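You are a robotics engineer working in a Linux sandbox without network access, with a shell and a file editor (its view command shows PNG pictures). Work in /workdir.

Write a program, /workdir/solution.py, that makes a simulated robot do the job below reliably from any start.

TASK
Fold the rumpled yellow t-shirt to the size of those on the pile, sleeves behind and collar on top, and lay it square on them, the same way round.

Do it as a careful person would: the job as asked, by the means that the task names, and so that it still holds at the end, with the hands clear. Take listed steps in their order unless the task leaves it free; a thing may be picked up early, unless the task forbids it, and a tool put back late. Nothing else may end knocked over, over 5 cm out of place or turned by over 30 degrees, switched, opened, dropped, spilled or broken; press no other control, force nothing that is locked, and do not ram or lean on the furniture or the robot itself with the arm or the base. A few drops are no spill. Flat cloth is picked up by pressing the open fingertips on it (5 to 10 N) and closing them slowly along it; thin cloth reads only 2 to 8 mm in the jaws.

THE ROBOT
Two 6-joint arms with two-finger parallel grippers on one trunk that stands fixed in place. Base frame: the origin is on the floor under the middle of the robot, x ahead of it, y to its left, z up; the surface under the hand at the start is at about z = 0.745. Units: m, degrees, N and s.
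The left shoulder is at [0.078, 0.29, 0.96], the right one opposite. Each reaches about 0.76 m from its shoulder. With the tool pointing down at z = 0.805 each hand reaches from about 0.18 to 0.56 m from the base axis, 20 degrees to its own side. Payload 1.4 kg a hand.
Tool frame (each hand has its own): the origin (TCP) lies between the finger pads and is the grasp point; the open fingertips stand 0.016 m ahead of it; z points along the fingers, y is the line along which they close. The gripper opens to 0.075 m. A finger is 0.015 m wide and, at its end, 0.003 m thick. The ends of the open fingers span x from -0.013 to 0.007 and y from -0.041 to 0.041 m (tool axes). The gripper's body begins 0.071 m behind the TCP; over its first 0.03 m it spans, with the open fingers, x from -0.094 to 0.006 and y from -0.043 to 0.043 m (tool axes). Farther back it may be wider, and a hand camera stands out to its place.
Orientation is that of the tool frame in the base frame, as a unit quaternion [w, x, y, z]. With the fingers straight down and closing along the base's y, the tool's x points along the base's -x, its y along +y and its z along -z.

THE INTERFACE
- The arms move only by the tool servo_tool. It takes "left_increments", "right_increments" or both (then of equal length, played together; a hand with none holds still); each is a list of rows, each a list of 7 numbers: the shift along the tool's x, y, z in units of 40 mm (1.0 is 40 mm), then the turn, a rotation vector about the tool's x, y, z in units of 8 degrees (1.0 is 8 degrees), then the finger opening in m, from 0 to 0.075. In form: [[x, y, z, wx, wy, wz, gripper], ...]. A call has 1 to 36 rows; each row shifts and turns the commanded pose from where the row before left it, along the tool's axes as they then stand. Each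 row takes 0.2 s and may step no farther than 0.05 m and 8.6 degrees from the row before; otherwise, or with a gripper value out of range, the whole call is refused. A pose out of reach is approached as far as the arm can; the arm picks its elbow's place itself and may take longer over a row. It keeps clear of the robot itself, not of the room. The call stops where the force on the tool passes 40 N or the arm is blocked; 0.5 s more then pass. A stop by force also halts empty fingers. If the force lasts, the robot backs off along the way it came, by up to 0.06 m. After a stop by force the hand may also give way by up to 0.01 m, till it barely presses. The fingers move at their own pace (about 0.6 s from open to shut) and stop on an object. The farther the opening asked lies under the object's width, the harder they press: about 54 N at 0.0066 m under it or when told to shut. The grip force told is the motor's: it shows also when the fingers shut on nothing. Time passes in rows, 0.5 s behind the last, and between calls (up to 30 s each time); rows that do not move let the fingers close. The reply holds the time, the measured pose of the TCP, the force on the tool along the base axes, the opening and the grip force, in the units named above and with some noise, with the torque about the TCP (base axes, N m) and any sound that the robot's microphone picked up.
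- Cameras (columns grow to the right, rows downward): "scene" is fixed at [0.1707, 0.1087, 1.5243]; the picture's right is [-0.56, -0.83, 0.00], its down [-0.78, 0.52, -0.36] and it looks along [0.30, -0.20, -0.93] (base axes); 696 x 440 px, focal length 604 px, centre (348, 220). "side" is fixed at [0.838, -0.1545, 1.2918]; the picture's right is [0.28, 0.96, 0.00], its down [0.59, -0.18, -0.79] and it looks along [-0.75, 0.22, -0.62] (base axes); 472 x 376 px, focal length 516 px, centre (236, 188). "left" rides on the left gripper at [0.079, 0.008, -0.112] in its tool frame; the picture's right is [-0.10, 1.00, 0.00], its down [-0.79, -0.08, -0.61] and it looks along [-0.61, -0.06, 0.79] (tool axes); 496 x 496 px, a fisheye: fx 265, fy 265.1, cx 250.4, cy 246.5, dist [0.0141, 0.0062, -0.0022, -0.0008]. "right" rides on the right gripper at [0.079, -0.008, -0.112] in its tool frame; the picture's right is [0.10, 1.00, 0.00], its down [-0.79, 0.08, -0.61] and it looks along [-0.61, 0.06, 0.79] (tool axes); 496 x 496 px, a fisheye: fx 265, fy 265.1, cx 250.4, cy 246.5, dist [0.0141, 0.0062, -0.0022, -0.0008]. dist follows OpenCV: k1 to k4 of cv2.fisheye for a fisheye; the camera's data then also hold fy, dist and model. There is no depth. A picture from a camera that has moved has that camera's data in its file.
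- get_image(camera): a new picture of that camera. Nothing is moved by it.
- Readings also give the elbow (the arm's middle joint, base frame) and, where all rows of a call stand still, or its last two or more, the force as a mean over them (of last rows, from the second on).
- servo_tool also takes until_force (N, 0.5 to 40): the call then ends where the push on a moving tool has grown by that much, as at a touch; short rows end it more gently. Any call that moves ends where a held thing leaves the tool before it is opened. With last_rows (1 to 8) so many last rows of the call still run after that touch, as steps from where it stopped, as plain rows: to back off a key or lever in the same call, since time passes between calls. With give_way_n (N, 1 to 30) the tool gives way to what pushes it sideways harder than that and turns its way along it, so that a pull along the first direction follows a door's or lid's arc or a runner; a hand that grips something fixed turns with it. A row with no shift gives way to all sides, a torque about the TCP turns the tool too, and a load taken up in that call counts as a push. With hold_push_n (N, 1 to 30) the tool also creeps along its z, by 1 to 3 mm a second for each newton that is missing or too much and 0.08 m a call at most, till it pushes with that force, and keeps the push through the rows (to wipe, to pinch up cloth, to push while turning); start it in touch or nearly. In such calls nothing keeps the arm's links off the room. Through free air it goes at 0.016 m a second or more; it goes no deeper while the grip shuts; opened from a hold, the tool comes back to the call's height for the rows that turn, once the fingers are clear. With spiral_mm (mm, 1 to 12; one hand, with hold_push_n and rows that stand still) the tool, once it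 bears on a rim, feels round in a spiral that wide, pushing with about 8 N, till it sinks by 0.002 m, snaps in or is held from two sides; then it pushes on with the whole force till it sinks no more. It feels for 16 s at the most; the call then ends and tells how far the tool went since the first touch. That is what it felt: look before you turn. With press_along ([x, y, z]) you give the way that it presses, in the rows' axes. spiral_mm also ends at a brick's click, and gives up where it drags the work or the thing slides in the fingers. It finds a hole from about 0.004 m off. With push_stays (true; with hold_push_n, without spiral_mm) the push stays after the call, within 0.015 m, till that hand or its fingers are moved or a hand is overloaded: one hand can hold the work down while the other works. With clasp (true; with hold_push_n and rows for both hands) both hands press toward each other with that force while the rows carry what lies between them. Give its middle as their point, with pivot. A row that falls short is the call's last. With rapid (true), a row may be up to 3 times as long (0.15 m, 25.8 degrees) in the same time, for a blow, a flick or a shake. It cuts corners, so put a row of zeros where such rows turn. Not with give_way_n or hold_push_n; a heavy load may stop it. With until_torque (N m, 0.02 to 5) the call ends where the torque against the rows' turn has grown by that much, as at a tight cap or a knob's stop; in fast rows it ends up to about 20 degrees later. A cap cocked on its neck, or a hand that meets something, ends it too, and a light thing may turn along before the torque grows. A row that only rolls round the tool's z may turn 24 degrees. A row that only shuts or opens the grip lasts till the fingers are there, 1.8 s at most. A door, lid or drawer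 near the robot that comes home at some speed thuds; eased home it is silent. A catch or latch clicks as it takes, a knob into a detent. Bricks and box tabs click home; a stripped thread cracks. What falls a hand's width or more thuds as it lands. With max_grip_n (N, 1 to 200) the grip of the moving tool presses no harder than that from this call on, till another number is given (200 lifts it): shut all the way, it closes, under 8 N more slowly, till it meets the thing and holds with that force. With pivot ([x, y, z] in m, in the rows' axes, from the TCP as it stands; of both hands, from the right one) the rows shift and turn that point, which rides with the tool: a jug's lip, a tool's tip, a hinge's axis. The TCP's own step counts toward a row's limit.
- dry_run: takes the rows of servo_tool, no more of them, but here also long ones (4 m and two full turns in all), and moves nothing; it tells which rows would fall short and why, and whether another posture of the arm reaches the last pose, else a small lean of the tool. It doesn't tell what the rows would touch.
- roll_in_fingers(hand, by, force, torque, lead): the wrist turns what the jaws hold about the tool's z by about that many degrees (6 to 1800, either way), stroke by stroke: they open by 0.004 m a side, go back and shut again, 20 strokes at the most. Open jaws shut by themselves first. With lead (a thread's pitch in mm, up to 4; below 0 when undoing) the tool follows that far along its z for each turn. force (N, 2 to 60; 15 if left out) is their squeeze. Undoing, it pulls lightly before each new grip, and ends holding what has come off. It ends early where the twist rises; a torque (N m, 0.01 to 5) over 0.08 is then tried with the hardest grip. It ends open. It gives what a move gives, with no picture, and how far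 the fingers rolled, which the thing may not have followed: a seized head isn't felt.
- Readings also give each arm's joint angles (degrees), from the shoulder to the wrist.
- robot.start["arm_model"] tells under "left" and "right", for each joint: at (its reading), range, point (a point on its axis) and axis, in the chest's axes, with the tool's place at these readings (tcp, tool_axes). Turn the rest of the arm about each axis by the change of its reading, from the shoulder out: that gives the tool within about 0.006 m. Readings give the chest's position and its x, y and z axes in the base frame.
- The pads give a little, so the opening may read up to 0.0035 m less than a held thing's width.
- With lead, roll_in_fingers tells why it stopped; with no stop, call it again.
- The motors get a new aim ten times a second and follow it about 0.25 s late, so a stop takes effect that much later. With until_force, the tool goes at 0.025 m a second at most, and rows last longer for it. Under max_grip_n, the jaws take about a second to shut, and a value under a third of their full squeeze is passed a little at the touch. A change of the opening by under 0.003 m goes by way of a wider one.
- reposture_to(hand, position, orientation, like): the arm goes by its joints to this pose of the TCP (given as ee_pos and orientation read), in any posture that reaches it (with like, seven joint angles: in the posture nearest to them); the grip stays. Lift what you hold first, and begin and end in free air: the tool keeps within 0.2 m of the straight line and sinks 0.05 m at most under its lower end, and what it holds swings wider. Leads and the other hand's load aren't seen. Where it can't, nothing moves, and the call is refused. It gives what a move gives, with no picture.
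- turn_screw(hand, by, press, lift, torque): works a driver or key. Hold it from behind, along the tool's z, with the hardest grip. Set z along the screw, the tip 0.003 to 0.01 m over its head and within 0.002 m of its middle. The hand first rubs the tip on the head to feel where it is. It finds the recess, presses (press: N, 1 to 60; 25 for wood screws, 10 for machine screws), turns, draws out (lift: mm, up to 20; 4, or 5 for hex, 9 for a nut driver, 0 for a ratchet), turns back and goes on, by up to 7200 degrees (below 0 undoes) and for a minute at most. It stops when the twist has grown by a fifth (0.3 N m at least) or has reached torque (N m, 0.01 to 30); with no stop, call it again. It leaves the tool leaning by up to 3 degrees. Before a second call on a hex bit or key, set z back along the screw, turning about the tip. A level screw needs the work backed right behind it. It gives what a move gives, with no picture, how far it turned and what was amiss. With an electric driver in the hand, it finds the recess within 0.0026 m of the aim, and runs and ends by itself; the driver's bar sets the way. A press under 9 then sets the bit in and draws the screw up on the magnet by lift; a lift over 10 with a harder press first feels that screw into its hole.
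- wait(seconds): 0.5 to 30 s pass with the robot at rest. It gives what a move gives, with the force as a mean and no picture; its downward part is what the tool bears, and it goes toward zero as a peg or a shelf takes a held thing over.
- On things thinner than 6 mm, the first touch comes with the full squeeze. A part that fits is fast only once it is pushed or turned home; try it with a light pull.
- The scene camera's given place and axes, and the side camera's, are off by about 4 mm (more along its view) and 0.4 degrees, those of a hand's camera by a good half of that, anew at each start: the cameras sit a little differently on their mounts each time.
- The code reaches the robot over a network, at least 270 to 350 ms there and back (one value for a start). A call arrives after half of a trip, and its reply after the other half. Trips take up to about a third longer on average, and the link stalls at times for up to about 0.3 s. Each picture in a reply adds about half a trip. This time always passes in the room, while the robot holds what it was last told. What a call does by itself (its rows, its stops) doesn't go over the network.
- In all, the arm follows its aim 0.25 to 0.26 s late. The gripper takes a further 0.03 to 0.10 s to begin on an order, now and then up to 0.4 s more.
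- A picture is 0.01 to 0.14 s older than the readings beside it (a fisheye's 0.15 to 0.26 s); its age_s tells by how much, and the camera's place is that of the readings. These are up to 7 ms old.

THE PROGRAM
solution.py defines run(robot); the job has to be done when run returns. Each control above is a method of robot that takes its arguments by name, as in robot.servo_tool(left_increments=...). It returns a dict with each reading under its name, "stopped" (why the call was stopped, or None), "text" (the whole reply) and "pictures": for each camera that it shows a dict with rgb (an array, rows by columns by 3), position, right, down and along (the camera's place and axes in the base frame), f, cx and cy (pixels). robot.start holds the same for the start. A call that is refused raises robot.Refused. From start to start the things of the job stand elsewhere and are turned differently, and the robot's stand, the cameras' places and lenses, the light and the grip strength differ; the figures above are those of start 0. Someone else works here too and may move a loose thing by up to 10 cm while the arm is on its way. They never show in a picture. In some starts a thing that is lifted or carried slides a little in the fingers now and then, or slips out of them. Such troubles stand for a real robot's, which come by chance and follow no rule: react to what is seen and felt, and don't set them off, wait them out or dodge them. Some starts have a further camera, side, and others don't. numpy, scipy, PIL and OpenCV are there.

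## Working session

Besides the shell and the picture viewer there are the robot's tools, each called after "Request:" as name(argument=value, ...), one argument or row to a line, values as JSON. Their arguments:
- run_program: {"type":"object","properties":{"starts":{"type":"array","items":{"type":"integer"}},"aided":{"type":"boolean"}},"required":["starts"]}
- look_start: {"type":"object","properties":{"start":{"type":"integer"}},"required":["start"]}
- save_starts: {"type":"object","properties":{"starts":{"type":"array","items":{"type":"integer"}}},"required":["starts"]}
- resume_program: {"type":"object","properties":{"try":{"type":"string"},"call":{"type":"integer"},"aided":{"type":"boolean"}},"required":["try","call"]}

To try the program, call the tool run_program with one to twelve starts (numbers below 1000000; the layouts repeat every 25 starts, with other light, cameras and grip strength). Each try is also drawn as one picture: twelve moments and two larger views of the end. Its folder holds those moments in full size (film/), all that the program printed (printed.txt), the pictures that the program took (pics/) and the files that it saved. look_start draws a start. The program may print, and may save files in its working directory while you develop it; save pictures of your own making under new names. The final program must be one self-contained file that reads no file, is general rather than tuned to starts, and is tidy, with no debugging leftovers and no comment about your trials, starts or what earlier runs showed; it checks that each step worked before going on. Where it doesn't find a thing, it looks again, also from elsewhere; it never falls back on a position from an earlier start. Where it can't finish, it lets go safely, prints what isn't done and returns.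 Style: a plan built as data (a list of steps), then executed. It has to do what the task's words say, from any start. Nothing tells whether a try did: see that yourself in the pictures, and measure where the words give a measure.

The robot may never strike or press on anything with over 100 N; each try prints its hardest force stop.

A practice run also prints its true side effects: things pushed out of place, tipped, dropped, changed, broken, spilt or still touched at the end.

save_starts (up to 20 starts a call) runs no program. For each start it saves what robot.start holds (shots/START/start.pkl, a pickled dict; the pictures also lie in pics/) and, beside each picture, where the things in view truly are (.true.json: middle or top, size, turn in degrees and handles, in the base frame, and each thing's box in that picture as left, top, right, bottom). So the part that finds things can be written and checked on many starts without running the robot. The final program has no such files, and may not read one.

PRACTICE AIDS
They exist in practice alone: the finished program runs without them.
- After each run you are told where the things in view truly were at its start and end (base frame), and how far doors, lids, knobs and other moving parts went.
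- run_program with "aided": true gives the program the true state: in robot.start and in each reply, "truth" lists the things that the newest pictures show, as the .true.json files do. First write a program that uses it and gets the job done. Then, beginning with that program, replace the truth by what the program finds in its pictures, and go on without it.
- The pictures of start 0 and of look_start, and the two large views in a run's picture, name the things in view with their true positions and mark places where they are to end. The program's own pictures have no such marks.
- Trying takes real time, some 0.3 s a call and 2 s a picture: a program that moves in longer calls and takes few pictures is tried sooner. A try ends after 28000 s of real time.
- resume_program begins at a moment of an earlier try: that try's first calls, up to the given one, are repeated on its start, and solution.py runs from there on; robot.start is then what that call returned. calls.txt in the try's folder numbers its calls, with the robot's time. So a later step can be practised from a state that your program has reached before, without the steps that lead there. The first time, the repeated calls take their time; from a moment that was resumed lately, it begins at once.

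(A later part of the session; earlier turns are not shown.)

```bash
cd /workdir; cat dev/core.py
```

```text
from dataclasses import dataclass, replace
from itertools import combinations

import cv2
import numpy as np
from scipy import ndimage
from scipy.optimize import least_squares, minimize
from scipy.spatial.transform import Rotation
from dbg import log, save, keep, ST  #dbg

HANDS = ("left", "right")
TABLE = 0.745               # height of the table top
TIP = 0.016                 # the fingertips stand this far ahead of the TCP
TOUCH = TABLE + TIP         # height of the TCP when the fingertips touch the table
UP = np.array([0.0, 0.0, 1.0])


# ---------------------------------------------------------------- geometry

def unit(v):
    return np.asarray(v, float) / (np.linalg.norm(v) + 1e-12)


def across(v):
    """The plane vector v, turned a quarter to the left."""
    return np.array([-v[1], v[0]])


def heading(v):
    return float(np.degrees(np.arctan2(v[1], v[0])))


def direction(degrees):
    return np.array([np.cos(np.radians(degrees)), np.sin(np.radians(degrees))])


def wrap(degrees, period=360.0):
    return (degrees + period / 2) % period - period / 2


def at(xy, z):
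    return np.array([xy[0], xy[1], z], float)


def turn(rotvec):
    return cv2.Rodrigues(np.asarray(rotvec, float))[0]


def turn_between(a, b):
    """The rotation vector, in base axes, that takes orientation a to b."""
    return Rotation.from_matrix(b @ a.T).as_rotvec()


def slope_of(function, steps):
    """The function's Jacobian, by differences over such steps."""
    return lambda x: np.array([(function(x + e) - function(x - e)) / (2 * e.sum()) for e in np.diag(steps)]).T


def tool(head=0.0, pitch=0.0, roll=0.0):
    """Fingers down, rolled about themselves, then pitched toward the heading."""
    angles = Rotation.from_euler("ZYZ", [head, -pitch, roll], degrees=True)
    return angles.as_matrix() @ np.diag([-1.0, 1.0, -1.0])


# ---------------------------------------------------------------- arms

class Arm:
    """One arm's kinematics, and how far its true pose lies from its readings."""

    JOINTS = [0, 1, 3, 4, 5, 6]
    MARGIN = np.radians([3, 3, 21, 2.5, 3, 4])
    # Spread of the unknown errors: joints, base tilt and shift, camera mount turn and shift.
    SPREAD = np.r_[[0.04] * 6, [0.006] * 2, [0.005] * 3, [0.004] * 3, [0.002] * 3]

    def __init__(self, name, start):
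        model, chest = start["arm_model"][name], np.array([0.0, 0.0, 0.96])
        self.name = name
        self.zero = np.radians(model["at"])[self.JOINTS]
        limits = np.radians(model["range"])[self.JOINTS]
        self.low, self.high = limits[:, 0] + self.MARGIN, limits[:, 1] - self.MARGIN
        self.points = np.array(model["point"])[self.JOINTS] + chest
        self.axes = np.array([unit(a) for a in np.array(model["axis"])[self.JOINTS]])
        self.tcp = np.array(model["tcp"]) + chest
        self.frame = Rotation.from_matrix(np.array(model["tool_axes"]).T).as_matrix()
        self.base = self.points[0, :2]
        self.errors, self.doubt = np.zeros(len(self.SPREAD)), np.diag(self.SPREAD ** 2)
        self.read(start)
        self.take_reading_as_command()
        self.grip = 0.075 if self.width > 0.02 else 0.0

    def read(self, reply):
        w, x, y, z = reply[f"{self.name}_orientation"]
        self.reading = (np.array(reply[f"{self.name}_ee_pos"]), Rotation.from_quat([x, y, z, w]).as_matrix())
        self.angles = np.radians(reply[f"{self.name}_joint angles"])[self.JOINTS]
        self.width = reply[f"{self.name}_gripper_width"]
        self.force = np.array(reply[f"{self.name}_contact_force"])

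    def take_reading_as_command(self):
        self.command, self.goal = self.reading, self.angles.copy()

    def chain(self, q):
        """Position and axes of the tool, and points and axes of the joints, by the plain model."""
        rot, shift, points, axes = np.eye(3), np.zeros(3), [], []
        for point, axis, angle in zip(self.points, self.axes, q - self.zero):
            points.append(rot @ point + shift)
            axes.append(rot @ axis)
            rot = rot @ turn(axis * angle)
            shift = points[-1] - rot @ point
        return rot @ self.tcp + shift, rot @ self.frame, np.array(points), np.array(axes)

    def true_chain(self, q):
        p, r, points, axes = self.chain(q + self.errors[:6])
        tilt = turn([*self.errors[6:8], 0.0])
        shift = self.points[0] - tilt @ self.points[0] + self.errors[8:11]
        return tilt @ p + shift, tilt @ r, points @ tilt.T + shift, axes @ tilt.T

    def pose(self):
        return self.true_chain(self.angles)[:2]

    def aim(self):
        return self.true_chain(self.goal)[:2]

    def bearing(self, p):
        return heading(np.asarray(p)[:2] - self.base)

    def reach(self, p):
        return float(np.linalg.norm(np.asarray(p)[:2] - self.base))

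    def solve(self, p, r, q=None, rounds=25):
        """Joint readings that bring the tool to p, turned as nearly like r as the joints allow."""
        q = np.clip(self.goal if q is None else q, self.low, self.high)
        for _ in range(rounds):
            here, frame, points, axes = self.true_chain(q)
            weigh = np.diag([0.03, 0.012, 0.02]) @ frame.T
            miss = np.r_[p - here, weigh @ turn_between(frame, r)]
            jac = np.vstack([np.cross(axes, here - points).T, weigh @ axes.T])
            free = np.ones(6, bool)
            for _ in range(3):
                j = jac * free
                step = np.linalg.solve(j.T @ j + 2e-5 * np.eye(6), j.T @ miss)
                stuck = (q <= self.low) & (step < 0) | (q >= self.high) & (step > 0)
                if not stuck.any():
                    break
                free &= ~stuck
            q = np.clip(q + step * min(1.0, 0.3 / (np.abs(step).max() + 1e-9)), self.low, self.high)
            if np.abs(step).max() < 5e-4:
                break
        return q

    def posture(self, p, r):
        """As solve, but starting from the posture that points the arm at p."""
        bearing = self.bearing(p)
        along = r[:, 2] @ at(direction(bearing), 0.0)
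        level = tool(bearing, np.degrees(np.arctan2(along, -r[2, 2])))
        roll = np.arctan2(r[:, 0] @ level[:, 1], r[:, 0] @ level[:, 0])
        q = self.solve(p, level, np.array([np.radians(bearing) * self.axes[0][2], 0.6, 1.7, 0.7, 1.57, 0.0]), 12)
        q[5] += roll * np.sign(self.axes[5] @ self.frame[:, 2])
        return self.solve(p, r, q, 30)

    def true_camera(self, picture):
        """The hand camera's picture with its true place and axes."""
        (p0, r0), (p, r) = self.reading, self.pose()
        rot = r @ turn(self.errors[11:14]) @ r0.T
        place = p + r @ (r0.T @ (picture["position"] - p0) + self.errors[14:17])
        return dict(picture, position=place, **{k: rot @ picture[k] for k in ("right", "down", "along")})

    def learn(self, place, correction, doubt):
        """Take in that the camera, thought to be at place, was found turned and shifted."""
        _, r, points, axes = self.true_chain(self.angles)
        eye = np.eye(3)

        def about(axis, point):
            return np.r_[axis, np.cross(axis, place - point)]

        def along(axis):
            return np.r_[0.0, 0.0, 0.0, axis]

        effect = np.array([about(a, p) for a, p in zip(axes, points)] + [about(a, points[0]) for a in eye[:2]]
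                          + [along(a) for a in eye] + [about(a, place) for a in r.T] + [along(a) for a in r.T]).T
        expected = effect @ self.doubt @ effect.T + doubt
        surprise = correction @ np.linalg.solve(expected, correction)
        log('learn', self.name, np.degrees(correction[:3]).round(1), (correction[3:] * 1000).round(), round(surprise, 1))  #dbg
        if surprise > 45:
            return False
        gain = self.doubt @ effect.T @ np.linalg.inv(expected)
        self.errors = self.errors + gain @ correction
        self.doubt = self.doubt - gain @ effect @ self.doubt
        return True


class Trouble(Exception):
    """A step went wrong; the hands may still hold something."""


@dataclass
class To:
    """Where one hand is to be at the end of a leg; what is None stays as it is."""
    p: object = None
    r: object = None
    grip: object = None


@dataclass
class Leg:
    """One straight piece of a movement of one hand or both."""
    hands: dict
    step: float = 0.04      # metres a row at most
    rows: int = 1           # rows at least


class Body:
    """Both arms: turns legs into rows, plays them and takes pictures."""

    def __init__(self, robot):
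        self.robot = robot
        self.arms = {h: Arm(h, robot.start) for h in HANDS}
        self.time = robot.start["time_s"]
        self.adrift = set()

    def _postures(self, legs, hands):
        """For every row: each hand's joint angles and grip."""
        now = {h: (self.arms[h].goal, self.arms[h].grip) for h in hands}
        for leg in legs:
            tracks, count = {}, leg.rows
            for h in hands:
                arm, (q, grip), to = self.arms[h], now[h], leg.hands.get(h, To())
                p, r = arm.true_chain(q)[:2]
                last = q
                if to.p is not None or to.r is not None:
                    last = arm.posture(p if to.p is None else np.asarray(to.p, float), r if to.r is None else to.r)
                end, frame = arm.true_chain(last)[:2]
                angle = max(np.linalg.norm(turn_between(r, frame)), abs(last - q)[4:].max())
                tracks[h] = (p, end, q, last, grip, grip if to.grip is None else to.grip)
                count = max(count, int(np.ceil(np.linalg.norm(end - p) / leg.step)),
                            int(np.ceil(np.degrees(angle) / max(8.0, 200 * leg.step))))
            for share in np.arange(1, count + 1) / count:
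                for h, (p, end, q, last, grip, last_grip) in tracks.items():
                    between = q + share * (last - q)
                    frame = self.arms[h].true_chain(between)[1]
                    now[h] = (self.arms[h].solve(p + share * (end - p), frame, between), grip + share * (last_grip - grip))
                yield dict(now)

    def _rows(self, legs):
        """For every row and hand: the seven numbers, the pose then commanded, and the joint angles."""
        hands = [h for h in HANDS if any(h in leg.hands for leg in legs)]
        pose = {h: self.arms[h].command for h in hands}
        rows = []
        for posture in self._postures(legs, hands):
            ends = {h: self.arms[h].chain(posture[h][0])[:2] for h in hands}
            swing = {h: turn_between(pose[h][1], ends[h][1]) for h in hands}
            parts = int(max(max(np.linalg.norm(ends[h][0] - pose[h][0]) / 0.148,
                                np.degrees(np.linalg.norm(swing[h])) / 25.5) for h in hands)) + 1
            shift = {h: (ends[h][0] - pose[h][0]) / parts for h in hands}
            for _ in range(parts):
                rows.append({})
                for h in hands:
                    p, r = pose[h]
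                    numbers = [*(r.T @ shift[h] / 0.04), *(np.degrees(r.T @ swing[h]) / parts / 8),
                               min(max(posture[h][1], 0.0), 0.075)]
                    pose[h] = (p + shift[h], turn(swing[h] / parts) @ r)
                    rows[-1][h] = ([float(v) for v in numbers], pose[h], posture[h][0])
        return rows

    @staticmethod
    def _increments(rows):
        return {f"{h}_increments": [row[h][0] for row in rows] for h in rows[0]}

    def falling_short(self, *legs):
        """The hands that would not get through these legs, for the trunk or the other arm."""
        rows = self._rows(legs)
        text = self.robot.dry_run(**self._increments(rows[:36]))["text"]
        ST['calls'] += 1; log(f"#{ST['calls']} dry", len(rows), text[:400].replace('\n', ' / ') if 'fall short' in text else 'ok')  #dbg
        return [h for h in HANDS if f"{h} hand would fall short" in text]

    def move(self, *legs):
        """Play the legs in as few calls as may be."""
        rows = self._rows(legs)
        for first in range(0, len(rows), 36):
            batch = rows[first:first + 36]
            increments = self._increments(batch)
            steps = np.vstack(list(increments.values()))
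            rapid = np.linalg.norm(steps[:, :3], axis=1).max() > 1.24 or np.linalg.norm(steps[:, 3:6], axis=1).max() > 1.07
            try:
                reply = self.robot.servo_tool(**increments, rapid=bool(rapid))
                trouble = reply["stopped"] or ("out of reach" in reply["text"] and "a pose was out of reach")
            except self.robot.Refused as refusal:
                reply, trouble = self.robot.wait(seconds=0.5), str(refusal)
            self._read(reply)
            for h, (numbers, command, goal) in batch[-1].items():
                self.arms[h].command, self.arms[h].goal, self.arms[h].grip = command, goal, numbers[6]
                if np.linalg.norm(self.arms[h].reading[0] - command[0]) > 0.08:
                    trouble = trouble or f"the {h} hand is not where it was sent"
            keep(self, reply, batch)  #dbg
            if trouble:
                for h in batch[-1]:
                    self.arms[h].take_reading_as_command()
                    self.adrift.add(h)
                raise Trouble(trouble)

    def _read(self, reply):
        self.time = reply["time_s"]
        for arm in self.arms.values():
            arm.read(reply)

    def settle(self):
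        """After a call that was cut short the commanded pose is unknown: set it anew, in free air."""
        for h in sorted(self.adrift):
            arm = self.arms[h]
            arm.take_reading_as_command()
            x, y, z, w = Rotation.from_matrix(arm.command[1]).as_quat().tolist()
            try:
                self._read(self.robot.reposture_to(hand=h, position=arm.command[0].tolist(), orientation=[w, x, y, z]))
                ST['calls'] += 1; log(f"#{ST['calls']} reposture", h, ((arm.reading[0] - arm.command[0]) * 1000).round())  #dbg
            except self.robot.Refused as refusal:
                print(f"The {h} hand's pose was not set anew: {refusal}")
        self.adrift.clear()

    def picture(self, camera):
        reply = self.robot.get_image(camera=camera)
        picture = reply["pictures"][camera]
        picture = self.arms[camera].true_camera(picture) if camera in self.arms else picture
        keep(self, reply, picture=picture, camera=camera)  #dbg
        return picture


# ---------------------------------------------------------------- the table seen from above

CELL = 0.002                        # metres a cell of the map
CORNER = np.array([0.86, 0.62])     # x and y of the map's first cell; rows run to -x, columns to -y
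SHAPE = (380, 570)


def to_cell(xy):
    """Column and row on the map."""
    return ((CORNER - np.asarray(xy)[..., :2]) / CELL)[..., ::-1]


def to_table(cell):
    return CORNER - np.asarray(cell, float)[..., ::-1] * CELL


def cells_of(mask):
    """Table places of a mask's cells."""
    return CORNER - np.argwhere(mask) * CELL


def sample(image, cells):
    cells = np.asarray(cells, np.float32)
    flat = cells.reshape(-1, cells.shape[-2], 2)
    return cv2.remap(image, flat, None, cv2.INTER_LINEAR).reshape(cells.shape[:-1])


def disc(radius):
    size = 2 * int(round(radius / CELL)) + 1
    return cv2.getStructuringElement(cv2.MORPH_ELLIPSE, (size, size))


def morph(mask, operation, radius):
    return cv2.morphologyEx(mask.astype(np.uint8), operation, disc(radius)) > 0


def largest(mask):
    labels, count = ndimage.label(mask)
    return labels == 1 + np.argmax(np.bincount(labels.ravel())[1:]) if count else mask


def project(picture, points):
    """Pixel places of points in the base frame."""
    axes = np.array([picture["right"], picture["down"], picture["along"]])
    x, y, z = np.moveaxis((points - picture["position"]) @ axes.T, -1, 0)
    if picture.get("model") == "fisheye":
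        off = np.hypot(x, y) + 1e-9
        angle = np.arctan2(off, z)
        bent = angle * np.polyval([*picture["dist"][::-1], 1.0], angle ** 2)
        scale = np.where(angle < 1.05, bent / off, 1e4)
    else:
        scale = 1 / np.maximum(z, 1e-4)
    return np.stack([picture["cx"] + picture["f"] * x * scale,
                     picture["cy"] + picture.get("fy", picture["f"]) * y * scale], -1)


class View:
    """A picture laid onto the plane at height z, with its cells sorted by colour."""

    def __init__(self, picture, z=TABLE):
        self.picture, self.z = picture, z
        grid = to_table(np.stack(np.meshgrid(np.arange(SHAPE[1]), np.arange(SHAPE[0])), -1))
        grid = np.dstack([grid, np.full(SHAPE, z)])
        pixels = project(picture, grid).astype(np.float32)
        self.rgb = cv2.remap(np.ascontiguousarray(picture["rgb"]), pixels, None, cv2.INTER_LINEAR)
        inside = ((pixels > 1) & (pixels < np.array(picture["rgb"].shape[1::-1]) - 2)).all(-1)
        rays = np.linalg.norm(grid - picture["position"], axis=-1)
        self.blur = rays ** 2 / (picture["position"][2] - z) / picture["f"]     # metres a pixel, at worst
        red, green, blue = np.moveaxis(cv2.GaussianBlur(self.rgb.astype(np.float32), (0, 0), 0.8) + 8, -1, 0)
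        warm, golden = np.log(red / green), np.log(green / blue)
        tint = golden - 1.5 * warm
        woody = inside & (red > 70) & (warm > 0.05) & (warm < 0.55) & (golden > 0.2) & (abs(tint) < 0.32)
        woody = woody if woody.any() else np.ones(SHAPE, bool)
        tint -= np.median(tint[woody])
        self.light = np.log(red + green + blue)
        self.yellow = inside & (tint > 0.24) & (golden > 0.35) & (red > 36)
        self.wood = (inside & (abs(tint) < 0.17) & (golden > 0.6 * np.median(golden[woody]))
                     & (red > 0.4 * np.median(red[woody])))
        self.red = inside & (warm > 0.62) & (tint < -0.6) & (red > 45)
        self.blue = inside & (warm < -0.05) & (golden < -0.15)
        self.brown = inside & ~self.yellow & (warm > 0.05) & (golden > 0.12) & (red < 0.62 * np.median(red[woody]))
        self.inside = inside

    def grain(self):
        """The wood's grain at even contrast, and where it is seen."""
        seen = morph(morph(self.wood, cv2.MORPH_CLOSE, CELL), cv2.MORPH_ERODE, 0.006).astype(np.float32)

        def smooth(image, sigma):
            return cv2.GaussianBlur(image * seen, (0, 0), sigma) / (cv2.GaussianBlur(seen, (0, 0), sigma) + 1e-3)

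        detail = smooth(self.light, 1.0) - smooth(self.light, 5.0)
        return detail / np.sqrt(smooth(detail ** 2, 10.0) + 1e-4) * seen, seen > 0


def match_grain(view, reference, span):
    """The turn and shift of a camera that lay its view of the grain on the reference's, and their doubt."""
    (grain, seen), (wanted, known) = view.grain(), reference
    usable = np.argwhere(seen & known & (view.blur < 0.005))
    if len(usable) < 3000:
        return None
    rows, columns = usable[np.random.default_rng(0).choice(len(usable), 4000)].T
    place, values = view.picture["position"], grain[rows, columns]
    rays = np.c_[to_table(np.c_[columns, rows]), np.full(len(rows), TABLE)] - place
    pivot = place + 0.13 * view.picture["along"]

    def found(rot, shift, count=None):
        origin = (pivot + (place - pivot) @ np.swapaxes(rot, -1, -2) + shift)[..., None, :]
        turned = rays[:count] @ np.swapaxes(rot, -1, -2)
        return sample(wanted, to_cell(origin + turned * (TABLE - origin[..., 2:]) / turned[..., 2:]))

    def misfit(x):
        return np.r_[found(turn(x[:3]), x[3:]) - values, x[3:] / 0.006]

    ticks = np.radians(np.arange(-span, span + 0.01, 0.7))
    turns = np.stack(np.meshgrid(ticks, ticks, ticks), -1).reshape(-1, 3)
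    scores = np.concatenate([found(Rotation.from_rotvec(part).as_matrix(), 0.0, 500) @ values[:500]
                             for part in np.array_split(turns, len(turns) // 1000 + 1)])
    guesses = []
    for guess in turns[np.argsort(-scores)[:300]]:
        if len(guesses) < 8 and all(np.linalg.norm(guess - other) > np.radians(1.5) for other in guesses):
            guesses.append(guess)
    fits = [least_squares(misfit, np.r_[guess, 0, 0, 0], slope_of(misfit, [2e-3] * 3 + [1e-3] * 3),
                          x_scale=[1, 1, 1, 0.4, 0.4, 0.4], max_nfev=20) for guess in guesses]
    best = min(fits, key=lambda fit: fit.cost)
    agreement = np.corrcoef(found(turn(best.x[:3]), best.x[3:]), values)[0, 1]
    log('   grain', round(agreement, 2), len(usable), np.degrees(best.x[:3]).round(1), (best.x[3:] * 1000).round())  #dbg
    if not agreement > 0.72:
        return None
    to_camera = np.eye(6)
    to_camera[3:, :3] = np.cross(np.eye(3), place - pivot).T
    doubt = np.linalg.inv(best.jac.T @ best.jac) * 4 + np.diag(np.r_[[0.0022] * 3, [0.0013] * 3] ** 2)
    return to_camera @ best.x, to_camera @ doubt @ to_camera.T


def moved(picture, correction):
    """The picture, with its camera turned and shifted."""
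    axes = {k: turn(correction[:3]) @ picture[k] for k in ("right", "down", "along")}
    return dict(picture, position=picture["position"] + correction[3:], **axes)


def shirt_mask(views):
    """Cells that some view shows yellow and hardly any shows as bare table."""
    votes, against = np.zeros(SHAPE), np.zeros(SHAPE)
    for view in views:
        weight = 1 / np.maximum(view.blur, 0.0015) ** 2
        votes += weight * view.yellow
        against += weight * (view.wood | view.brown | view.red | view.blue)
    mask = morph(votes > 2.0 * against, cv2.MORPH_OPEN, 0.004)
    return ndimage.binary_fill_holes(largest(morph(mask, cv2.MORPH_CLOSE, 0.004)))
```

```bash
cd /workdir; cat dev/shirt.py; cat dev/head.txt; cat dev/ft.py
```

```text
from core import *

# Half the flat shirt's outline: (to the side of its middle, down from the top of the collar).
HALF = np.array([(0.0, 0.010), (0.035, 0.008), (0.052, 0.0), (0.135, 0.040), (0.245, 0.106), (0.200, 0.184),
                 (0.160, 0.183), (0.160, 0.425), (0.0, 0.425)])
LENGTH = HALF[-1, 1]


def whole(half):
    return np.vstack([half, half[-2:0:-1] * [-1, 1]])


OUTLINE = whole(HALF)


@dataclass
class Frame:
    """Where a garment lies: the top of its collar, and the heading from hem to collar."""
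    top: np.ndarray
    head: float

    @property
    def up(self):
        return direction(self.head)

    @property
    def left(self):
        return across(self.up)

    def place(self, side, down):
        return self.top + np.multiply.outer(side, self.left) - np.multiply.outer(down, self.up)

    def measure(self, xy):
        return (xy - self.top) @ self.left, (self.top - xy) @ self.up

    def patch(self, side, first, last):
        """The cells up to so far to either side, between two levels."""
        return fill(self.place(np.array([side, side, -side, -side]), np.array([first, last, last, first])))


def fill(polygon):
    canvas = np.zeros(SHAPE, np.uint8)
    cv2.fillPoly(canvas, [np.round(to_cell(polygon) * 16).astype(np.int32)], 1, shift=4)
    return canvas > 0


def signed_distance(mask):
    inside = mask.astype(np.uint8)
    return CELL * (cv2.distanceTransform(1 - inside, cv2.DIST_L2, 5) - cv2.distanceTransform(inside, cv2.DIST_L2, 5))


def along_outline(polygon, gap=0.008):
    ends = np.roll(polygon, -1, 0)
    return np.vstack([np.linspace(a, b, max(int(np.linalg.norm(b - a) / gap), 1), endpoint=False) for a, b in zip(polygon, ends)])


def area(mask):
    return np.count_nonzero(mask) * CELL ** 2


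def overlap(a, b):
    return np.count_nonzero(a & b) / max(np.count_nonzero(a | b), 1)


def fit_outline(mask, outline, heads=range(0, 360, 30)):
    """An outline laid on the mask: the share that they have in common, and its frame."""
    distance, rim, middle = signed_distance(mask), along_outline(outline), cells_of(mask).mean(0)

    def misfit(x):
        return sample(distance, to_cell(Frame(x[:2], x[2]).place(*rim.T)))

    fits = []
    for head in heads:
        x = least_squares(misfit, np.r_[middle + outline[:, 1].max() / 2 * direction(head), head],
                          slope_of(misfit, [0.002, 0.002, 0.5]), loss="cauchy", f_scale=0.008,
                          x_scale=[1, 1, 250], max_nfev=25).x
        frame = Frame(x[:2], wrap(x[2]))
        fits.append((overlap(fill(frame.place(*outline.T)), mask), frame))
    return max(fits, key=lambda fit: fit[0])


def folded_outline(width, length):
    """The outline of a shirt folded to this size."""
    side = width / 2
    return whole(np.array([*HALF[:3], (side, np.interp(side, *HALF[2:4].T)), (side, length), (0.0, length)]))


@dataclass
class Package:
    """A folded shirt as measured."""
    frame: Frame
    size: tuple         # width and length
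    share: float        # of the area that it has in common with a neat outline of that size
    jut: float          # how far anything sticks out of that size


def fit_package(mask, guess, size):
    """Measure a folded shirt that lies about so and has about this size."""
    distance, points = signed_distance(mask), along_outline(folded_outline(*size)) / size

    def misfit(x):
        return sample(distance, to_cell(Frame(x[:2], x[2]).place(*(points * x[3:]).T)))

    top = cells_of(mask).mean(0) + size[1] / 2 * guess.up
    x = least_squares(misfit, np.r_[top, guess.head, size], slope_of(misfit, [0.002, 0.002, 0.5, 0.002, 0.002]),
                      loss="soft_l1", f_scale=0.004, x_scale=[1, 1, 250, 1, 1], max_nfev=30).x
    frame, (width, length) = Frame(x[:2], wrap(x[2])), x[3:]
    side, down = frame.measure(cells_of(mask))
    jut = max(abs(side).max() - width / 2, -down.min(), down.max() - length)
    return Package(frame, (width, length), overlap(mask, fill(frame.place(*folded_outline(width, length).T))), jut)


def fit_pile(views, outline, heads=range(0, 360, 90)):
    """The outline laid over what shows red and off what shows bare: the share that agrees, and its frame."""
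    red = largest(morph(np.any([view.red for view in views], 0), cv2.MORPH_OPEN, 0.004))
    if area(red) < 0.01:
        return 0.0, None
    bare = np.any([view.wood | view.blue for view in views], 0)
    evidence = cv2.GaussianBlur(red.astype(np.float32) - bare, (0, 0), 1.5)
    home = Frame(np.array([0.5, 0.0]), 0.0)
    points = np.transpose(home.measure(cells_of(fill(home.place(*outline.T)))))[::3]
    middle, axis = cells_of(red).mean(0), cv2.minAreaRect(cells_of(red).astype(np.float32))[2]

    def frame(x):
        return Frame(x[:2] + points[:, 1].mean() * direction(x[2]), wrap(x[2]))

    fits = []
    for head in heads:
        x = np.r_[middle, axis + head]
        fits.append(minimize(lambda v: -sample(evidence, to_cell(frame(v).place(*points.T))).mean(), x, method="Nelder-Mead",
                             options=dict(initial_simplex=np.vstack([x, x + np.diag([0.01, 0.01, 5.0])]), maxfev=120)))
    log('   pile fits', [(round(-f.fun, 3), round(wrap(f.x[2]))) for f in fits])  #dbg
    # The neckline is a faint sign, so in a near tie the collar is taken to lie away from the robot.
    best = min(fits, key=lambda fit: fit.fun - 0.01 * direction(fit.x[2])[0])
    return -best.fun, frame(best.x)


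CENTRE = np.array([0.0, 0.2])


def cut(polygon, normal, offset):
    """The part of a polygon on the near side of a line."""
    beyond, kept = polygon @ normal - offset, []
    for a, b, from_a, from_b in zip(polygon, np.roll(polygon, -1, 0), beyond, np.roll(beyond, -1)):
        if from_a <= 0:
            kept.append(a)
        if from_a * from_b < 0:
            kept.append(a + (b - a) * from_a / (from_a - from_b))
    return np.array(kept).reshape(-1, 2)


@dataclass
class Lie:
    """A shirt that lies flat but for one fold: all beyond a line is turned over."""
    frame: Frame
    way: float          # heading of the line's normal, in the shirt's own measures
    offset: float       # from the shirt's centre to the line

    def _line(self):
        normal = direction(self.way)
        return normal, self.offset + CENTRE @ normal

    def beyond(self, points):
        normal, offset = self._line()
        return points @ normal - offset

    def place(self, points):
        shift = 2 * np.multiply.outer(np.maximum(self.beyond(points), 0.0), direction(self.way))
        return self.frame.place(*(points - shift).T)

    def parts(self):
        normal, offset = self._line()
        return [self.place(part) for part in (cut(OUTLINE, normal, offset), cut(OUTLINE, -normal, -offset)) if len(part) > 2]

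    def shape(self, shrink=1):
        canvas = np.zeros((SHAPE[0] // shrink, SHAPE[1] // shrink), np.uint8)
        for part in self.parts():
            cv2.fillPoly(canvas, [np.round(to_cell(part) * 16 / shrink).astype(np.int32)], 1, shift=4)
        return canvas > 0

    def single(self, point):
        """Whether this point of the shirt lies neither on nor under another part of it."""
        twin = point - 2 * self.beyond(point) * direction(self.way)
        return cv2.pointPolygonTest(OUTLINE.astype(np.float32), tuple(map(float, twin)), True) < -0.01


def fit_folded(mask):
    """The once-folded shirt that best explains the mask, after the share that they have in common."""
    coarse, middle, count = mask[::2, ::2], cells_of(mask).mean(0), np.count_nonzero(mask)
    heads, guesses = np.arange(0, 360, 10), []
    turns = np.array([[direction(-h), across(direction(-h))] for h in heads])
    home = Frame(np.array([0.7, 0.05]), 0.0)
    for way in range(0, 360, 15):
        for offset in np.arange(0.0, 0.26, 0.025):
            points = CORNER - np.argwhere(Lie(home, way, offset).shape(5)) * 5 * CELL
            centre, size = points.mean(0), 25 * len(points) * 0.93
            placed = middle + np.einsum("hij,pj->hpi", turns, points[::3] - centre)
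            common = sample(mask.astype(np.float32), to_cell(placed)).mean(1) * size
            best = np.argmax(common)
            guesses.append((common[best] / (size + count - common[best]),
                            [*(middle + turns[best] @ (home.top - centre)), heads[best], way, offset]))
    guesses.sort(key=lambda guess: -guess[0])

    def lie(x):
        return Lie(Frame(np.array(x[:2]), wrap(x[2])), x[3], x[4])

    seeds, fits = [], []
    for _, x in guesses:
        marks = lie(x).place(OUTLINE)
        if len(seeds) < 10 and all(np.abs(marks - other).max() > 0.07 for other in seeds):
            seeds.append(marks)
            simplex = np.vstack([x, x + np.diag([0.012, 0.012, 4.0, 7.0, 0.012])])
            fit = minimize(lambda v: -overlap(lie(v).shape(2), coarse), x, method="Nelder-Mead",
                           options=dict(initial_simplex=simplex, maxfev=160))
            fits.append((-fit.fun, lie(fit.x)))
    return max(fits, key=lambda fit: fit[0])


@dataclass
class Edge:
    """A place on the cloth's outline, and the way from there into the cloth."""
    xy: np.ndarray
    inward: np.ndarray


def around(cells, xy, radius):
    return cells[np.linalg.norm(cells - xy, axis=1) < radius]


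def tip_near(mask, guess, inward, radius=0.075):
    """The cloth's outermost place near the guess; None if it has no free end there."""
    cells = around(cells_of(mask), guess, radius)
    if len(cells) < 60:
        return None
    depth = (cells - guess) @ inward
    tip = cells[depth < depth.min() + 0.005].mean(0) - 0.003 * inward
    return Edge(tip, inward) if np.linalg.norm(tip - guess) < radius - 0.015 else None


def tips(mask):
    """The cloth's outermost places, all round."""
    cells, found = cells_of(mask), []
    for head in range(0, 360, 10):
        tip = cells[np.argmax(cells @ direction(head))]
        if all(np.linalg.norm(tip - other.xy) > 0.03 for other in found):
            found.append(Edge(tip, unit(around(cells, tip, 0.05).mean(0) - tip)))
    return found


def free_ends(mask, lie):
    """The hem's corners and the cuffs that lie free, by name and side."""
    model, ends = cells_of(lie.shape()), {}
    for name, (side, down), slack in (("hem", HALF[7], 0.035), ("cuff", 0.65 * HALF[4] + 0.35 * HALF[5], 0.06)):
        for sign in (1, -1):
            point = np.array([sign * side, down])
            guess = lie.place(point)
            near = around(model, guess, 0.05)
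            if len(near) * CELL ** 2 < 0.0062 and (lie.single(point) or abs(lie.beyond(point)) < slack):
                tip = tip_near(mask, guess, unit(near.mean(0) - guess), 0.04 + slack)
                if tip:
                    ends[name, sign] = tip
    return ends


def hem_corners(mask, a, b):
    """The hem's corners near these places, left and right as seen toward the collar; none if they aren't a hem's."""
    cells = around(cells_of(mask), (a + b) / 2, 0.12)
    if len(cells) < 1000:
        return []
    up = across(unit(b - a))
    if (cells.mean(0) - (a + b) / 2) @ up < 0:
        a, b, up = b, a, -up
    corners = [tip_near(mask, xy, unit(up - sign * across(up))) for xy, sign in ((a, 1), (b, -1))]
    return corners if all(corners) and 0.21 < np.linalg.norm(corners[0].xy - corners[1].xy) < 0.37 else []


def rim(mask, start, way):
    """The cloth's last place along a line."""
    cells = cells_of(mask) - start
    along = cells[abs(cells @ across(way)) < 0.005] @ way
    if not len(along):
        raise Trouble("an edge of the shirt is not where it should be")
    return start + along.max() * way


def print_mask(views):
    """Dark patches wholly within the yellow, from the view that shows most of them."""
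    patches = [morph(view.brown & ndimage.binary_fill_holes(view.yellow), cv2.MORPH_OPEN, 0.004) for view in views]
    return max(patches, key=np.count_nonzero)
"""kinematic run-through of the folding and stacking on ideal masks, for all known piles"""
import sys,json,glob
from fake import *
import dbg,job
from job import *
dbg.ST['verbose']=False
dbg.peek=lambda *a:None
for st in range(12):
    f=Fake(st); j=Job(f)
    t=[x for x in json.load(open(sorted(glob.glob(f'/workdir/shots/{st}/pics/*scene*.true.json'))[0])) if 'red' in x['name']] if 0 else None
    pile=[(0.33,-0.27,-16),(0.43,-0.29,17),(0.33,-0.29,17),(0.43,-0.27,-16),(0.45,-0.31,-20),(0.32,-0.25,20)][st%6]
    j.pile=Frame(np.array(pile[:2])+0.113*direction(pile[2]),pile[2])
    j.frame=[Frame(np.array([0.223,0.145]),168.),Frame(np.array([0.255,0.14]),164.)][st//6]
    j.move(Leg(LOOK,FAST))
    def survey(z=0): j.move(Leg(LOOK,FAST))
    j.survey=survey
    try:
        j.mask=fill(j.frame.place(*OUTLINE.T)); j.fold_hem_corners()
        try: j.fold_sleeves()
        except Trouble as e: assert 'sleeves' in str(e),e
        j.mask=fill(j.frame.place(*folded_outline(0.176,LENGTH).T)); j.tuck_in()
        def survey(z=0): j.move(Leg(LOOK,FAST)); j.mask=fill(j.frame.place(*folded_outline(0.186,0.22).T))
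        j.survey=survey
        j.fold_in_half(); j.stack(); print(st,pile,'ok',j.body.time,repr(f.state['text']))
    except Trouble as e: print(st,pile,'TROUBLE',e,f.state['text'])cat: dev/head.txt: No such file or directory
```

```bash
cd /workdir; sed -n 255,440p dev/job.py; nproc; uptime
```

```text
            self.move(Leg({h: To(grip=g.opening + 0.006) for h, g in grips.items()}, rows=2))
        for _ in range(6):
            axes.update({h: next(choices[h], None) for h in short if h in grips})
            if any(r is None for r in axes.values()):
                break
            legs = pinch_legs(self.arms, grips, axes)
            short = self.body.falling_short(*legs)
            if not short:
                return legs
        return None

    def pinch(self, grips, legs=None):
        """Take hold; a hand that comes up empty tries again a little deeper in the cloth."""
        for _ in range(3):
            legs = legs or self.reach_for(grips)
            if not legs:
                raise Trouble("the place to pinch is out of reach")
            try:
                self.move(*legs)
                grips = {h: replace(g, depth=g.depth + 0.012) for h, g in grips.items() if not self.holds(h)}
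            except Trouble as trouble:
                print(f"A pinch was cut short: {trouble}")
            if not grips:
                return
            log('REPINCH', list(grips))  #dbg
            self.rise(grips)
            legs = None
        raise Trouble("the fingers did not get hold of the cloth")

    def rise(self, hands):
        """Open these hands where they are, and lift them off."""
        self.move(Leg({h: To(self.arms[h].pose()[0] + 0.008 * UP, grip=0.045) for h in hands}, rows=3),
                  Leg({h: To(self.arms[h].pose()[0] + 0.12 * UP) for h in hands}))
        self.body.settle()

    def carry(self, *legs):
        """Move with cloth in hand, and make sure that it is still there."""
        hands = [h for h in HANDS if self.holds(h)]
        self.move(*legs)
        if not all(self.holds(h) for h in hands):
            raise Trouble("the cloth slipped out of the fingers")

    def let_go(self):
        """Put down whatever the hands hold, and bring them into free air: together, or else one by one."""
        for hands in (HANDS, HANDS[:1], HANDS[1:], HANDS[:1], HANDS):
            try:
                low = [h for h in hands if fingertips(self.arms[h])[2] < PILE_TOP + 0.06]
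                if low:
                    self.rise(low)
                self.body.settle()
                if any(self.holds(h) for h in hands):
                    places = Line((0.40, 0.15)).ends(0.26)
                    self.move(Leg({h: hanging(self.arms[h], places[h], 1.2) for h in hands}, 0.07),
                              Leg({h: tips_at(tool(0, 15), places[h], TABLE + 0.05) for h in hands}, 0.06),
                              Leg({h: To(grip=0.05) for h in hands}))
                self.move(Leg({h: LOOK[h] for h in hands}, 0.07))
                if hands == HANDS:
                    return
            except Trouble as trouble:
                print(f"While letting go: {trouble}")

    # ---- unfolding

    def room(self):
        """How far to the left the work has to move to keep off the pile."""
        return float(np.clip(self.pile.place(*FOLDED.T)[:, 1].max() + 0.14, 0.0, 0.10))

    def course(self, name, width):
        shift = self.room()
        if name == "away":
            return Lay(Line((0.21, 0.145 + shift)), Line((0.633, 0.048 + 0.5 * shift), 76), (-45, 35))
        if name == "aside":
            return Lay(Line((0.49, 0.25), 28), Line((0.42, 0.02), 2), (-55, 90))
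        y = max(0.14, width / 2 - 0.10) + shift
        return Lay(Line((0.69, y - 0.03)), Line((0.29, y)), (-92, 92))

    def hem_moves(self, a, b):
        """The way to lay the shirt down by the hem's corners near these places, face down and away from the robot."""
        corners = hem_corners(self.mask, a, b)
        if corners:
            (left, right), twist = (corners, -90) if self.face_up() else (corners[::-1], 90)
            if uncrossed(self.arms, left.xy, right.xy, 0.115):
                yield "away", {"left": corner_grip(left, twist), "right": corner_grip(right, -twist)}

    def cuff_moves(self, a, b):
        """Ways to spread the shirt by its cuffs, or, if it would land face up, to lay them aside so as to change hands."""
        for name, grips in self.pair_moves("cuffs", a, b):
            left, right = (grips[h].edge.xy for h in HANDS)
            body_beyond = (cells_of(self.mask).mean(0) - left) @ across(right - left) > 0
            yield "aside" if self.face_up() == body_beyond else name, grips

    def pair_moves(self, name, a, b):
        """Ways to spread the shirt between two of its ends."""
        for left, right in sorted([(a, b), (b, a)], key=lambda pair: -pair[0].xy[1]):
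            if uncrossed(self.arms, left.xy, right.xy, 0.16) and np.linalg.norm(a.xy - b.xy) > 0.17:
                yield name, {"left": end_grip(left), "right": end_grip(right)}

    def face_up(self):
        return area(print_mask(self.views)) > 0.0004

    def free_ends(self):
        """The hem's corners and the cuffs, where the shirt lies open enough to tell them."""
        if area(self.mask) < 0.074:
            return {}
        flat, frame = fit_outline(self.mask, OUTLINE)
        share, lie = max((flat + 0.03, Lie(frame, 0.0, 1.0)), fit_folded(self.mask), key=lambda fit: fit[0])
        ends = free_ends(self.mask, lie) if share > 0.86 else {}
        if flat > 0.84 and abs(wrap(lie.frame.head - frame.head)) < 20:
            ends = {**free_ends(self.mask, Lie(frame, 0.0, 1.0)), **ends}
        log('   fit', round(share, 2), round(area(self.mask), 3), round(lie.frame.head), round(lie.way), round(lie.offset, 2), {k: e.xy.round(3).tolist() for k, e in ends.items()}, round(area(print_mask(self.views)) * 1e4))  #dbg
        return ends

    def known_moves(self, ends):
        """The moves that the ends which could be told apart allow."""
        if ("hem", 1) in ends and ("hem", -1) in ends:
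            yield from self.hem_moves(ends["hem", 1].xy, ends["hem", -1].xy)
        if ("cuff", 1) in ends and ("cuff", -1) in ends:
            yield from self.cuff_moves(ends["cuff", 1], ends["cuff", -1])
        sides = [(ends["hem", sign], ends["cuff", sign]) for sign in (1, -1) if ("hem", sign) in ends and ("cuff", sign) in ends]
        # Laid down by the right hand, the hem comes to lie where both hands can take it.
        for hand in HANDS[::-1]:
            for hem, cuff in sides:
                yield from (move for move in self.pair_moves("side", hem, cuff) if move[1][hand].edge is hem)

    def next_moves(self, last):
        """The move that follows from where the last one has left the cuffs."""
        cells = cells_of(self.mask)
        if last == "aside":
            far, near = (tip_near(self.mask, xy, unit(cells.mean(0) - xy)) for xy in self.put_down.values())
            if far and near and uncrossed(self.arms, near.xy, far.xy, 0.105):
                yield "cuffs", {"left": corner_grip(near, -90), "right": corner_grip(far, -90)}
        elif last == "away" and area(self.mask) > 0.085:
            along = unit(self.put_down["left"] - self.put_down["right"])
            chest = cells[(cells - self.put_down["left"]) @ across(along) > 0.19]
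            if len(chest) > 2000:
                ways = [unit(s * along + 0.3 * across(along)) for s in SIDE.values()]
                cuffs = [tip_near(self.mask, chest[np.argmax(chest @ way)], -way) for way in ways]
                yield from self.cuff_moves(*cuffs) if all(cuffs) else []

    def blind_moves(self, outer):
        """Two-handed moves by the outline alone: what hung lowest in the last move is mostly a true corner."""
        cells = cells_of(self.mask)
        if len(self.put_down) == 2:
            a, b = self.put_down.values()
            apex = max(outer, key=lambda tip: abs((tip.xy - a) @ across(b - a)))
            held = [max(outer, key=lambda tip: tip.xy @ way) for way in (a - b, b - a)]
            for end in sorted(held, key=lambda tip: len(around(cells, tip.xy, 0.05))):
                yield from self.pair_moves("apex", apex, end)
        elif self.put_down:
            a, b = max(combinations(outer, 2), key=lambda pair: np.linalg.norm(pair[0].xy - pair[1].xy))
            log('   string', round(np.linalg.norm(a.xy - b.xy), 3))  #dbg
            if np.linalg.norm(a.xy - b.xy) > 0.39:
                yield from self.pair_moves("ends", a, b)

    def unfolding_moves(self):
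        """What could be done with the shirt as it lies, by name and grips, the most useful first."""
        last, outer, ends = self.moves[-1], tips(self.mask), {}
        if "string" in self.moves[-12:] or len(self.moves) < 12:
            yield from self.next_moves(last)
            ends = self.free_ends()
            known = list(self.known_moves(ends))
            yield from (move for move in known if move[0] != last)
            if self.moves[-3:] != ["apex"] * 3:
                yield from self.blind_moves(outer)
            yield from (move for move in known if move[0] == last)
        middle = cells_of(self.mask).mean(0)
        origin = np.mean(list(self.put_down.values()) or [middle], 0)
        outer.sort(key=lambda tip: -np.linalg.norm(tip.xy - origin))
        heap = np.linalg.norm(outer[0].xy - middle) < 0.11
        for hand in HANDS:
            for tip in [*ends.values(), *outer[:10]]:
                on_pile = fill(self.pile.place(*FOLDED.T))[tuple(to_cell(tip.xy + 0.02 * tip.inward).astype(int)[::-1])]
                yield "string", {hand: end_grip(tip, 0.036 if heap else 0.03, PILE_TOP if on_pile else TABLE)}

    def string_out(self, hand):
        """Shake the shirt out from the one hand that holds it, and draw it out along the table."""
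        other, shift = HANDS[hand == "left"], self.room()
        top, end = np.array([0.52, -0.08 + shift]), np.array([0.32, 0.42 + shift] if hand == "left" else [0.38, 0.15])
        high = {hand: To(at(top, 1.28), tool(self.arms[hand].bearing(top), 88))}
        r, way = tool(self.arms[hand].bearing(end) * 0.5, 5), unit(end - top)
        self.carry(Leg({hand: To(self.arms[hand].pose()[0] + 0.10 * UP), other: ASIDE[other]}, 0.07), Leg(high, 0.07),
                   *shake(high, 0.08), Leg({hand: tips_at(r, end - 0.05 * way, TABLE + 0.07)}, 0.06),
                   Leg({hand: tips_at(r, end, TABLE + 0.02)}))
        self.move(*release_legs({hand: (r, end, way)}, TABLE + 0.02, 0.012, 0.05))
        self.put_down = {hand: end}
        return "string"
2
 16:21:10 up 17:18,  0 users,  load average: 0.39, 0.29, 0.11
```

```bash
cd /workdir; cat dev/wr.py; cat dev/em.py; cat dev/dbg.py; cat dev/ex.py; ls; ls runs 2>/dev/null | tail
```

```text
import sys,pickle,os
from em import *
if os.path.exists('/tmp/ends.pkl'): E=pickle.load(open('/tmp/ends.pkl','rb'))
else:
    E=[(s,i,[(v.picture,v.z) for v in views],(pile.top,pile.head)) for run,ss in (('031',range(150,161)),('032',[175,176,177,178,179,180,181,183,184,185,186])) for s in ss for i,(views,pile,tr) in enumerate(checks(run,s))]
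    pickle.dump(E,open('/tmp/ends.pkl','wb'))
tiles=[]
for s,i,pics,pl in E:
    views=[View(*p) for p in pics]; mask=shirt_mask(views); k=fit_package(mask,Frame(*pl),PILE_SIZE); out=[]
    for v in views:
        plain=morph(v.yellow&mask,cv2.MORPH_ERODE,0.008)&k.frame.patch(0.07,0.07,0.21)
        seen=morph(v.yellow,cv2.MORPH_ERODE,0.004).astype(np.float32)
        sm=lambda sg:cv2.GaussianBlur(v.light*seen,(0,0),sg)/(cv2.GaussianBlur(seen,(0,0),sg)+1e-3)
        d=sm(1.5)-sm(6); out.append(d[plain].std()); c=to_cell(k.frame.place(0,0.113)).astype(int)
    im=v.rgb[c[1]-70:c[1]+70,c[0]-70:c[0]+70].copy(); im=cv2.resize(im,(210,210),interpolation=cv2.INTER_CUBIC); cv2.putText(im,f'{s}.{i} {1000*out[0]:.0f} {1000*out[1]:.0f}',(3,14),0,0.5,(0,255,0),1); tiles.append((np.mean(out),im))
tiles=[t for _,t in sorted(tiles,key=lambda t:t[0])]; tiles+=[np.zeros_like(tiles[0])]*(-len(tiles)%9)
cv2.imwrite('/workdir/pics/v.jpg',np.vstack([np.hstack(tiles[i:i+9]) for i in range(0,len(tiles),9)])[...,::-1],[1,92])
"""em.py run start...: measures of every check of each try, from its saved pictures"""
import sys,pickle,re
from job import *
import dbg; dbg.ST['verbose']=False
def checks(run,s):
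    d=f'/workdir/runs/{run}_start{s}'; L=open(d+'/log.txt').read()
    for m in re.finditer(r'^END .* Frame\(top=array\(\[ *([-\d.]+) *, *([-\d.]+) *\]\), head=np.float64\(([-\d.]+)\)\)$',L,re.M):
        ks=re.findall(r'#(\d+) pic right\n +grain [\d.]+ \d+ \[(.*?)\] \[(.*?)\]',L[:m.start()])[-2:]
        tr=re.findall(r'truth (.*) neck (\[.*?\]) open (\S+) top (\S+)',L[:m.start()])
        sc=re.findall(r'#(\d+) pic scene',L)[0]
        grain=View(pickle.load(open(f'{d}/p{int(sc):03d}.pkl','rb'))['picture']).grain(); views=[]
        for k,_,_ in ks:
            p=pickle.load(open(f'{d}/p{int(k):03d}.pkl','rb'))['picture']; f=match_grain(View(p),grain,1.4)
            views.append(View(moved(p,f[0]) if f else p,PILE_TOP+0.014))
        yield views,Frame(np.array([float(m[1]),float(m[2])]),float(m[3])),tr[-1] if tr else None
if __name__=='__main__':
  for s in sys.argv[2:]:
    for views,pile,tr in checks(sys.argv[1],s):
        mask=shirt_mask(views); k=fit_package(mask,pile,PILE_SIZE); side,down=k.frame.measure(cells_of(mask))
        ps,pd=pile.measure(cells_of(mask))
        rect=cv2.minAreaRect(cells_of(mask).astype(np.float32)); 
        pm=print_mask(views); pr=k.frame.measure(cells_of(pm).mean(0)) if pm.any() else (0,0)
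        neck=k.frame.measure(np.array(eval(tr[1])[:2])) if tr else (0,0)
        print(s,f"fit {k.size[0]:.3f} {k.size[1]:.3f} ext {np.ptp(side):.3f} {np.ptp(down):.3f} p2 {np.ptp(np.percentile(side,[2,98])):.3f} {np.ptp(np.percentile(down,[2,98])):.3f} jut {k.jut:.3f} share {k.share:.3f} fill {area(mask)/np.prod(rect[1]):.2f} turn {wrap(k.frame.head-pile.head):+.1f} edges L{ps.max()-0.0945:+.3f} R{-ps.min()-0.0945:+.3f} T{-pd.min()-0.001:+.3f} B{pd.max()-0.228:+.3f} print {pr[0]:+.3f} {pr[1]:.3f} neck {neck[0]:+.3f} {neck[1]:+.3f} top {tr and tr[3]}")
import time,pickle,os,re
import numpy as np,cv2
T0=time.time(); ST={'t':0,'n':0,'truth':None,'calls':0,'on':os.getcwd().startswith('/workdir/runs')}
def log(*a):
    if ST['on']:
        with open('log.txt','a') as f: print(*a,file=f)
    elif ST.get('verbose',True): print(*a)
def start_number():
    m=re.search(r'start(\d+)',os.getcwd()); return int(m.group(1)) if m else 0
def save(name,rgb):
    ST['n']+=1
    if ST['on']: cv2.imwrite(f'd{ST["n"]:03d}_{name}.jpg',np.ascontiguousarray(rgb[...,::-1]),[1,92])
    log('saved',ST['n'],name)
def keep(body,reply,plan=None,picture=None,camera=None):
    ST['calls']+=1
    for t in reply.get('truth',[]) or []:
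        if 'yellow' in t['name']: ST['truth']=t
        if 'red' in t['name']: ST['pile']=t
    if plan is not None:
        s=f"#{ST['calls']} [{time.time()-T0:.0f}s cpu{time.process_time():.1f} t={reply['time_s']}] n={len(plan)}"
        for h in plan[-1]:
            a=body.arms[h]; p=a.pose()[0]
            s+=f" | {h[0]} {p.round(3).tolist()} e{((p-a.aim()[0])*1000).round().astype(int).tolist()} F{a.force.round().astype(int).tolist()} w{a.width*1000:.1f}"
        log(s)
        ex=[x for x in reply['text'].split('\n') if not x.startswith(('left_','right_','time_s','chest','left joints','right joints','stops so far'))]
        if ex: log('   TXT',ex)
    else:
        if ST['on']: pickle.dump(dict(camera=camera,picture=picture,truth=ST['truth'],angles={h:a.angles for h,a in body.arms.items()},errors={h:a.errors for h,a in body.arms.items()},width={h:a.width for h,a in body.arms.items()}),open(f"p{ST['calls']:03d}.pkl",'wb'))
        log(f"#{ST['calls']} pic {camera}")
def truth():
    t=ST['truth']
    if t: log('   truth',t['own_corners'],'neck',t['neck'],'open',t['lies_open'],'top',t['top_z'])
    return t

def restore(body_cls,robot,src,call):
    b=body_cls.__new__(body_cls); b.robot=robot
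    b.arms,ST['truth'],ST['pile']=pickle.load(open(f'/workdir/runs/{src}/s{call:03d}.pkl','rb')); ST['calls']=call
    return b

def draw(views, mask=None, marks=()):
    from core import SHAPE,morph,to_cell
    num = np.zeros(SHAPE+(3,), np.float32); den = np.zeros(SHAPE, np.float32)+1e-9
    for v in views:
        w = ((0.001/np.maximum(v.blur, 0.001))**4*v.inside*np.where(morph(v.yellow|v.wood|v.red, cv2.MORPH_CLOSE, 0.016), 1, 1e-4)).astype(np.float32)
        num += w[..., None]*v.rgb; den += w
    im = (num/den[..., None]).astype(np.uint8)
    if mask is not None:
        cv2.drawContours(im, cv2.findContours(morph(mask,cv2.MORPH_DILATE,0.002).astype(np.uint8), cv2.RETR_EXTERNAL, cv2.CHAIN_APPROX_NONE)[0], -1, (0, 255, 255), 1)
    t = ST['truth']
    if t:
        for i, c in enumerate(t['own_corners']+[t['neck']]):
            cv2.circle(im, tuple(int(v) for v in to_cell(c)), 2, [(255,0,0),(255,0,0),(0,0,255),(0,0,255),(255,0,255)][i], -1)
    for m in marks: cv2.drawMarker(im, tuple(int(v) for v in to_cell(m)), (0,255,0), cv2.MARKER_CROSS, 9)
    return im
def peek(job,name,cams=('side',)):
    for cam in cams:
        if cam in job.body.robot.start['pictures'] or cam!='side': save(name+'_'+cam, job.body.picture(cam)['rgb'])
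    truth()
def state(job):
    """everything needed to go on from this call"""
    if ST['on']:
        d={k:v for k,v in vars(job).items() if k not in('body','arms','move','views','package')}
        d['arms']={h:vars(a) for h,a in job.arms.items()}; d['time']=job.body.time; d['pics']=[(v.picture,v.z) for v in job.views or []]
        d['frame']=job.frame and (job.frame.top,job.frame.head); d['pile']=job.pile and (job.pile.top,job.pile.head)
        pickle.dump((d,ST['truth'],ST.get('pile')),open(f"j{ST['calls']:03d}.pkl",'wb')); log('STATE',ST['calls'])
def revive(job_cls,robot,src,call):
    import core,shirt
    d,ST['truth'],ST['pile']=pickle.load(open(f'/workdir/runs/{src}/j{call:03d}.pkl','rb')); ST['calls']=call
    b=core.Body.__new__(core.Body); b.robot=robot; b.adrift=set(); b.time=d.pop('time'); b.arms={}
    for h,v in d.pop('arms').items():
        b.arms[h]=core.Arm.__new__(core.Arm); vars(b.arms[h]).update(v)
    j=job_cls.__new__(job_cls); j.views=[core.View(*p) for p in d.pop('pics')]; vars(j).update(d)
    j.frame=j.frame and shirt.Frame(*j.frame); j.pile=j.pile and shirt.Frame(*j.pile)
    j.body=b; j.arms=b.arms; j.move=b.move
    return j
"""ex.py SRC CALL 'python lines': write a resume driver"""
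import sys
src,call,body=sys.argv[1:4]
open('/workdir/solution.py','w').write(f'''import sys; sys.path.insert(0,'/workdir/dev')
import dbg,job
from job import *
def run(robot):
    j=dbg.revive(Job,robot,{src!r},{call}); f=j.frame; T=TABLE
    j.lies_ready() if {'FLAT' in body} else None
'''+''.join('    '+l+'\n' for l in body.split('\n')))
dev
pics
runs
shots
solution.py
start0
032_start179
032_start180
032_start181
032_start182
032_start183
032_start184
032_start185
032_start186
033_start181
034_start181
```

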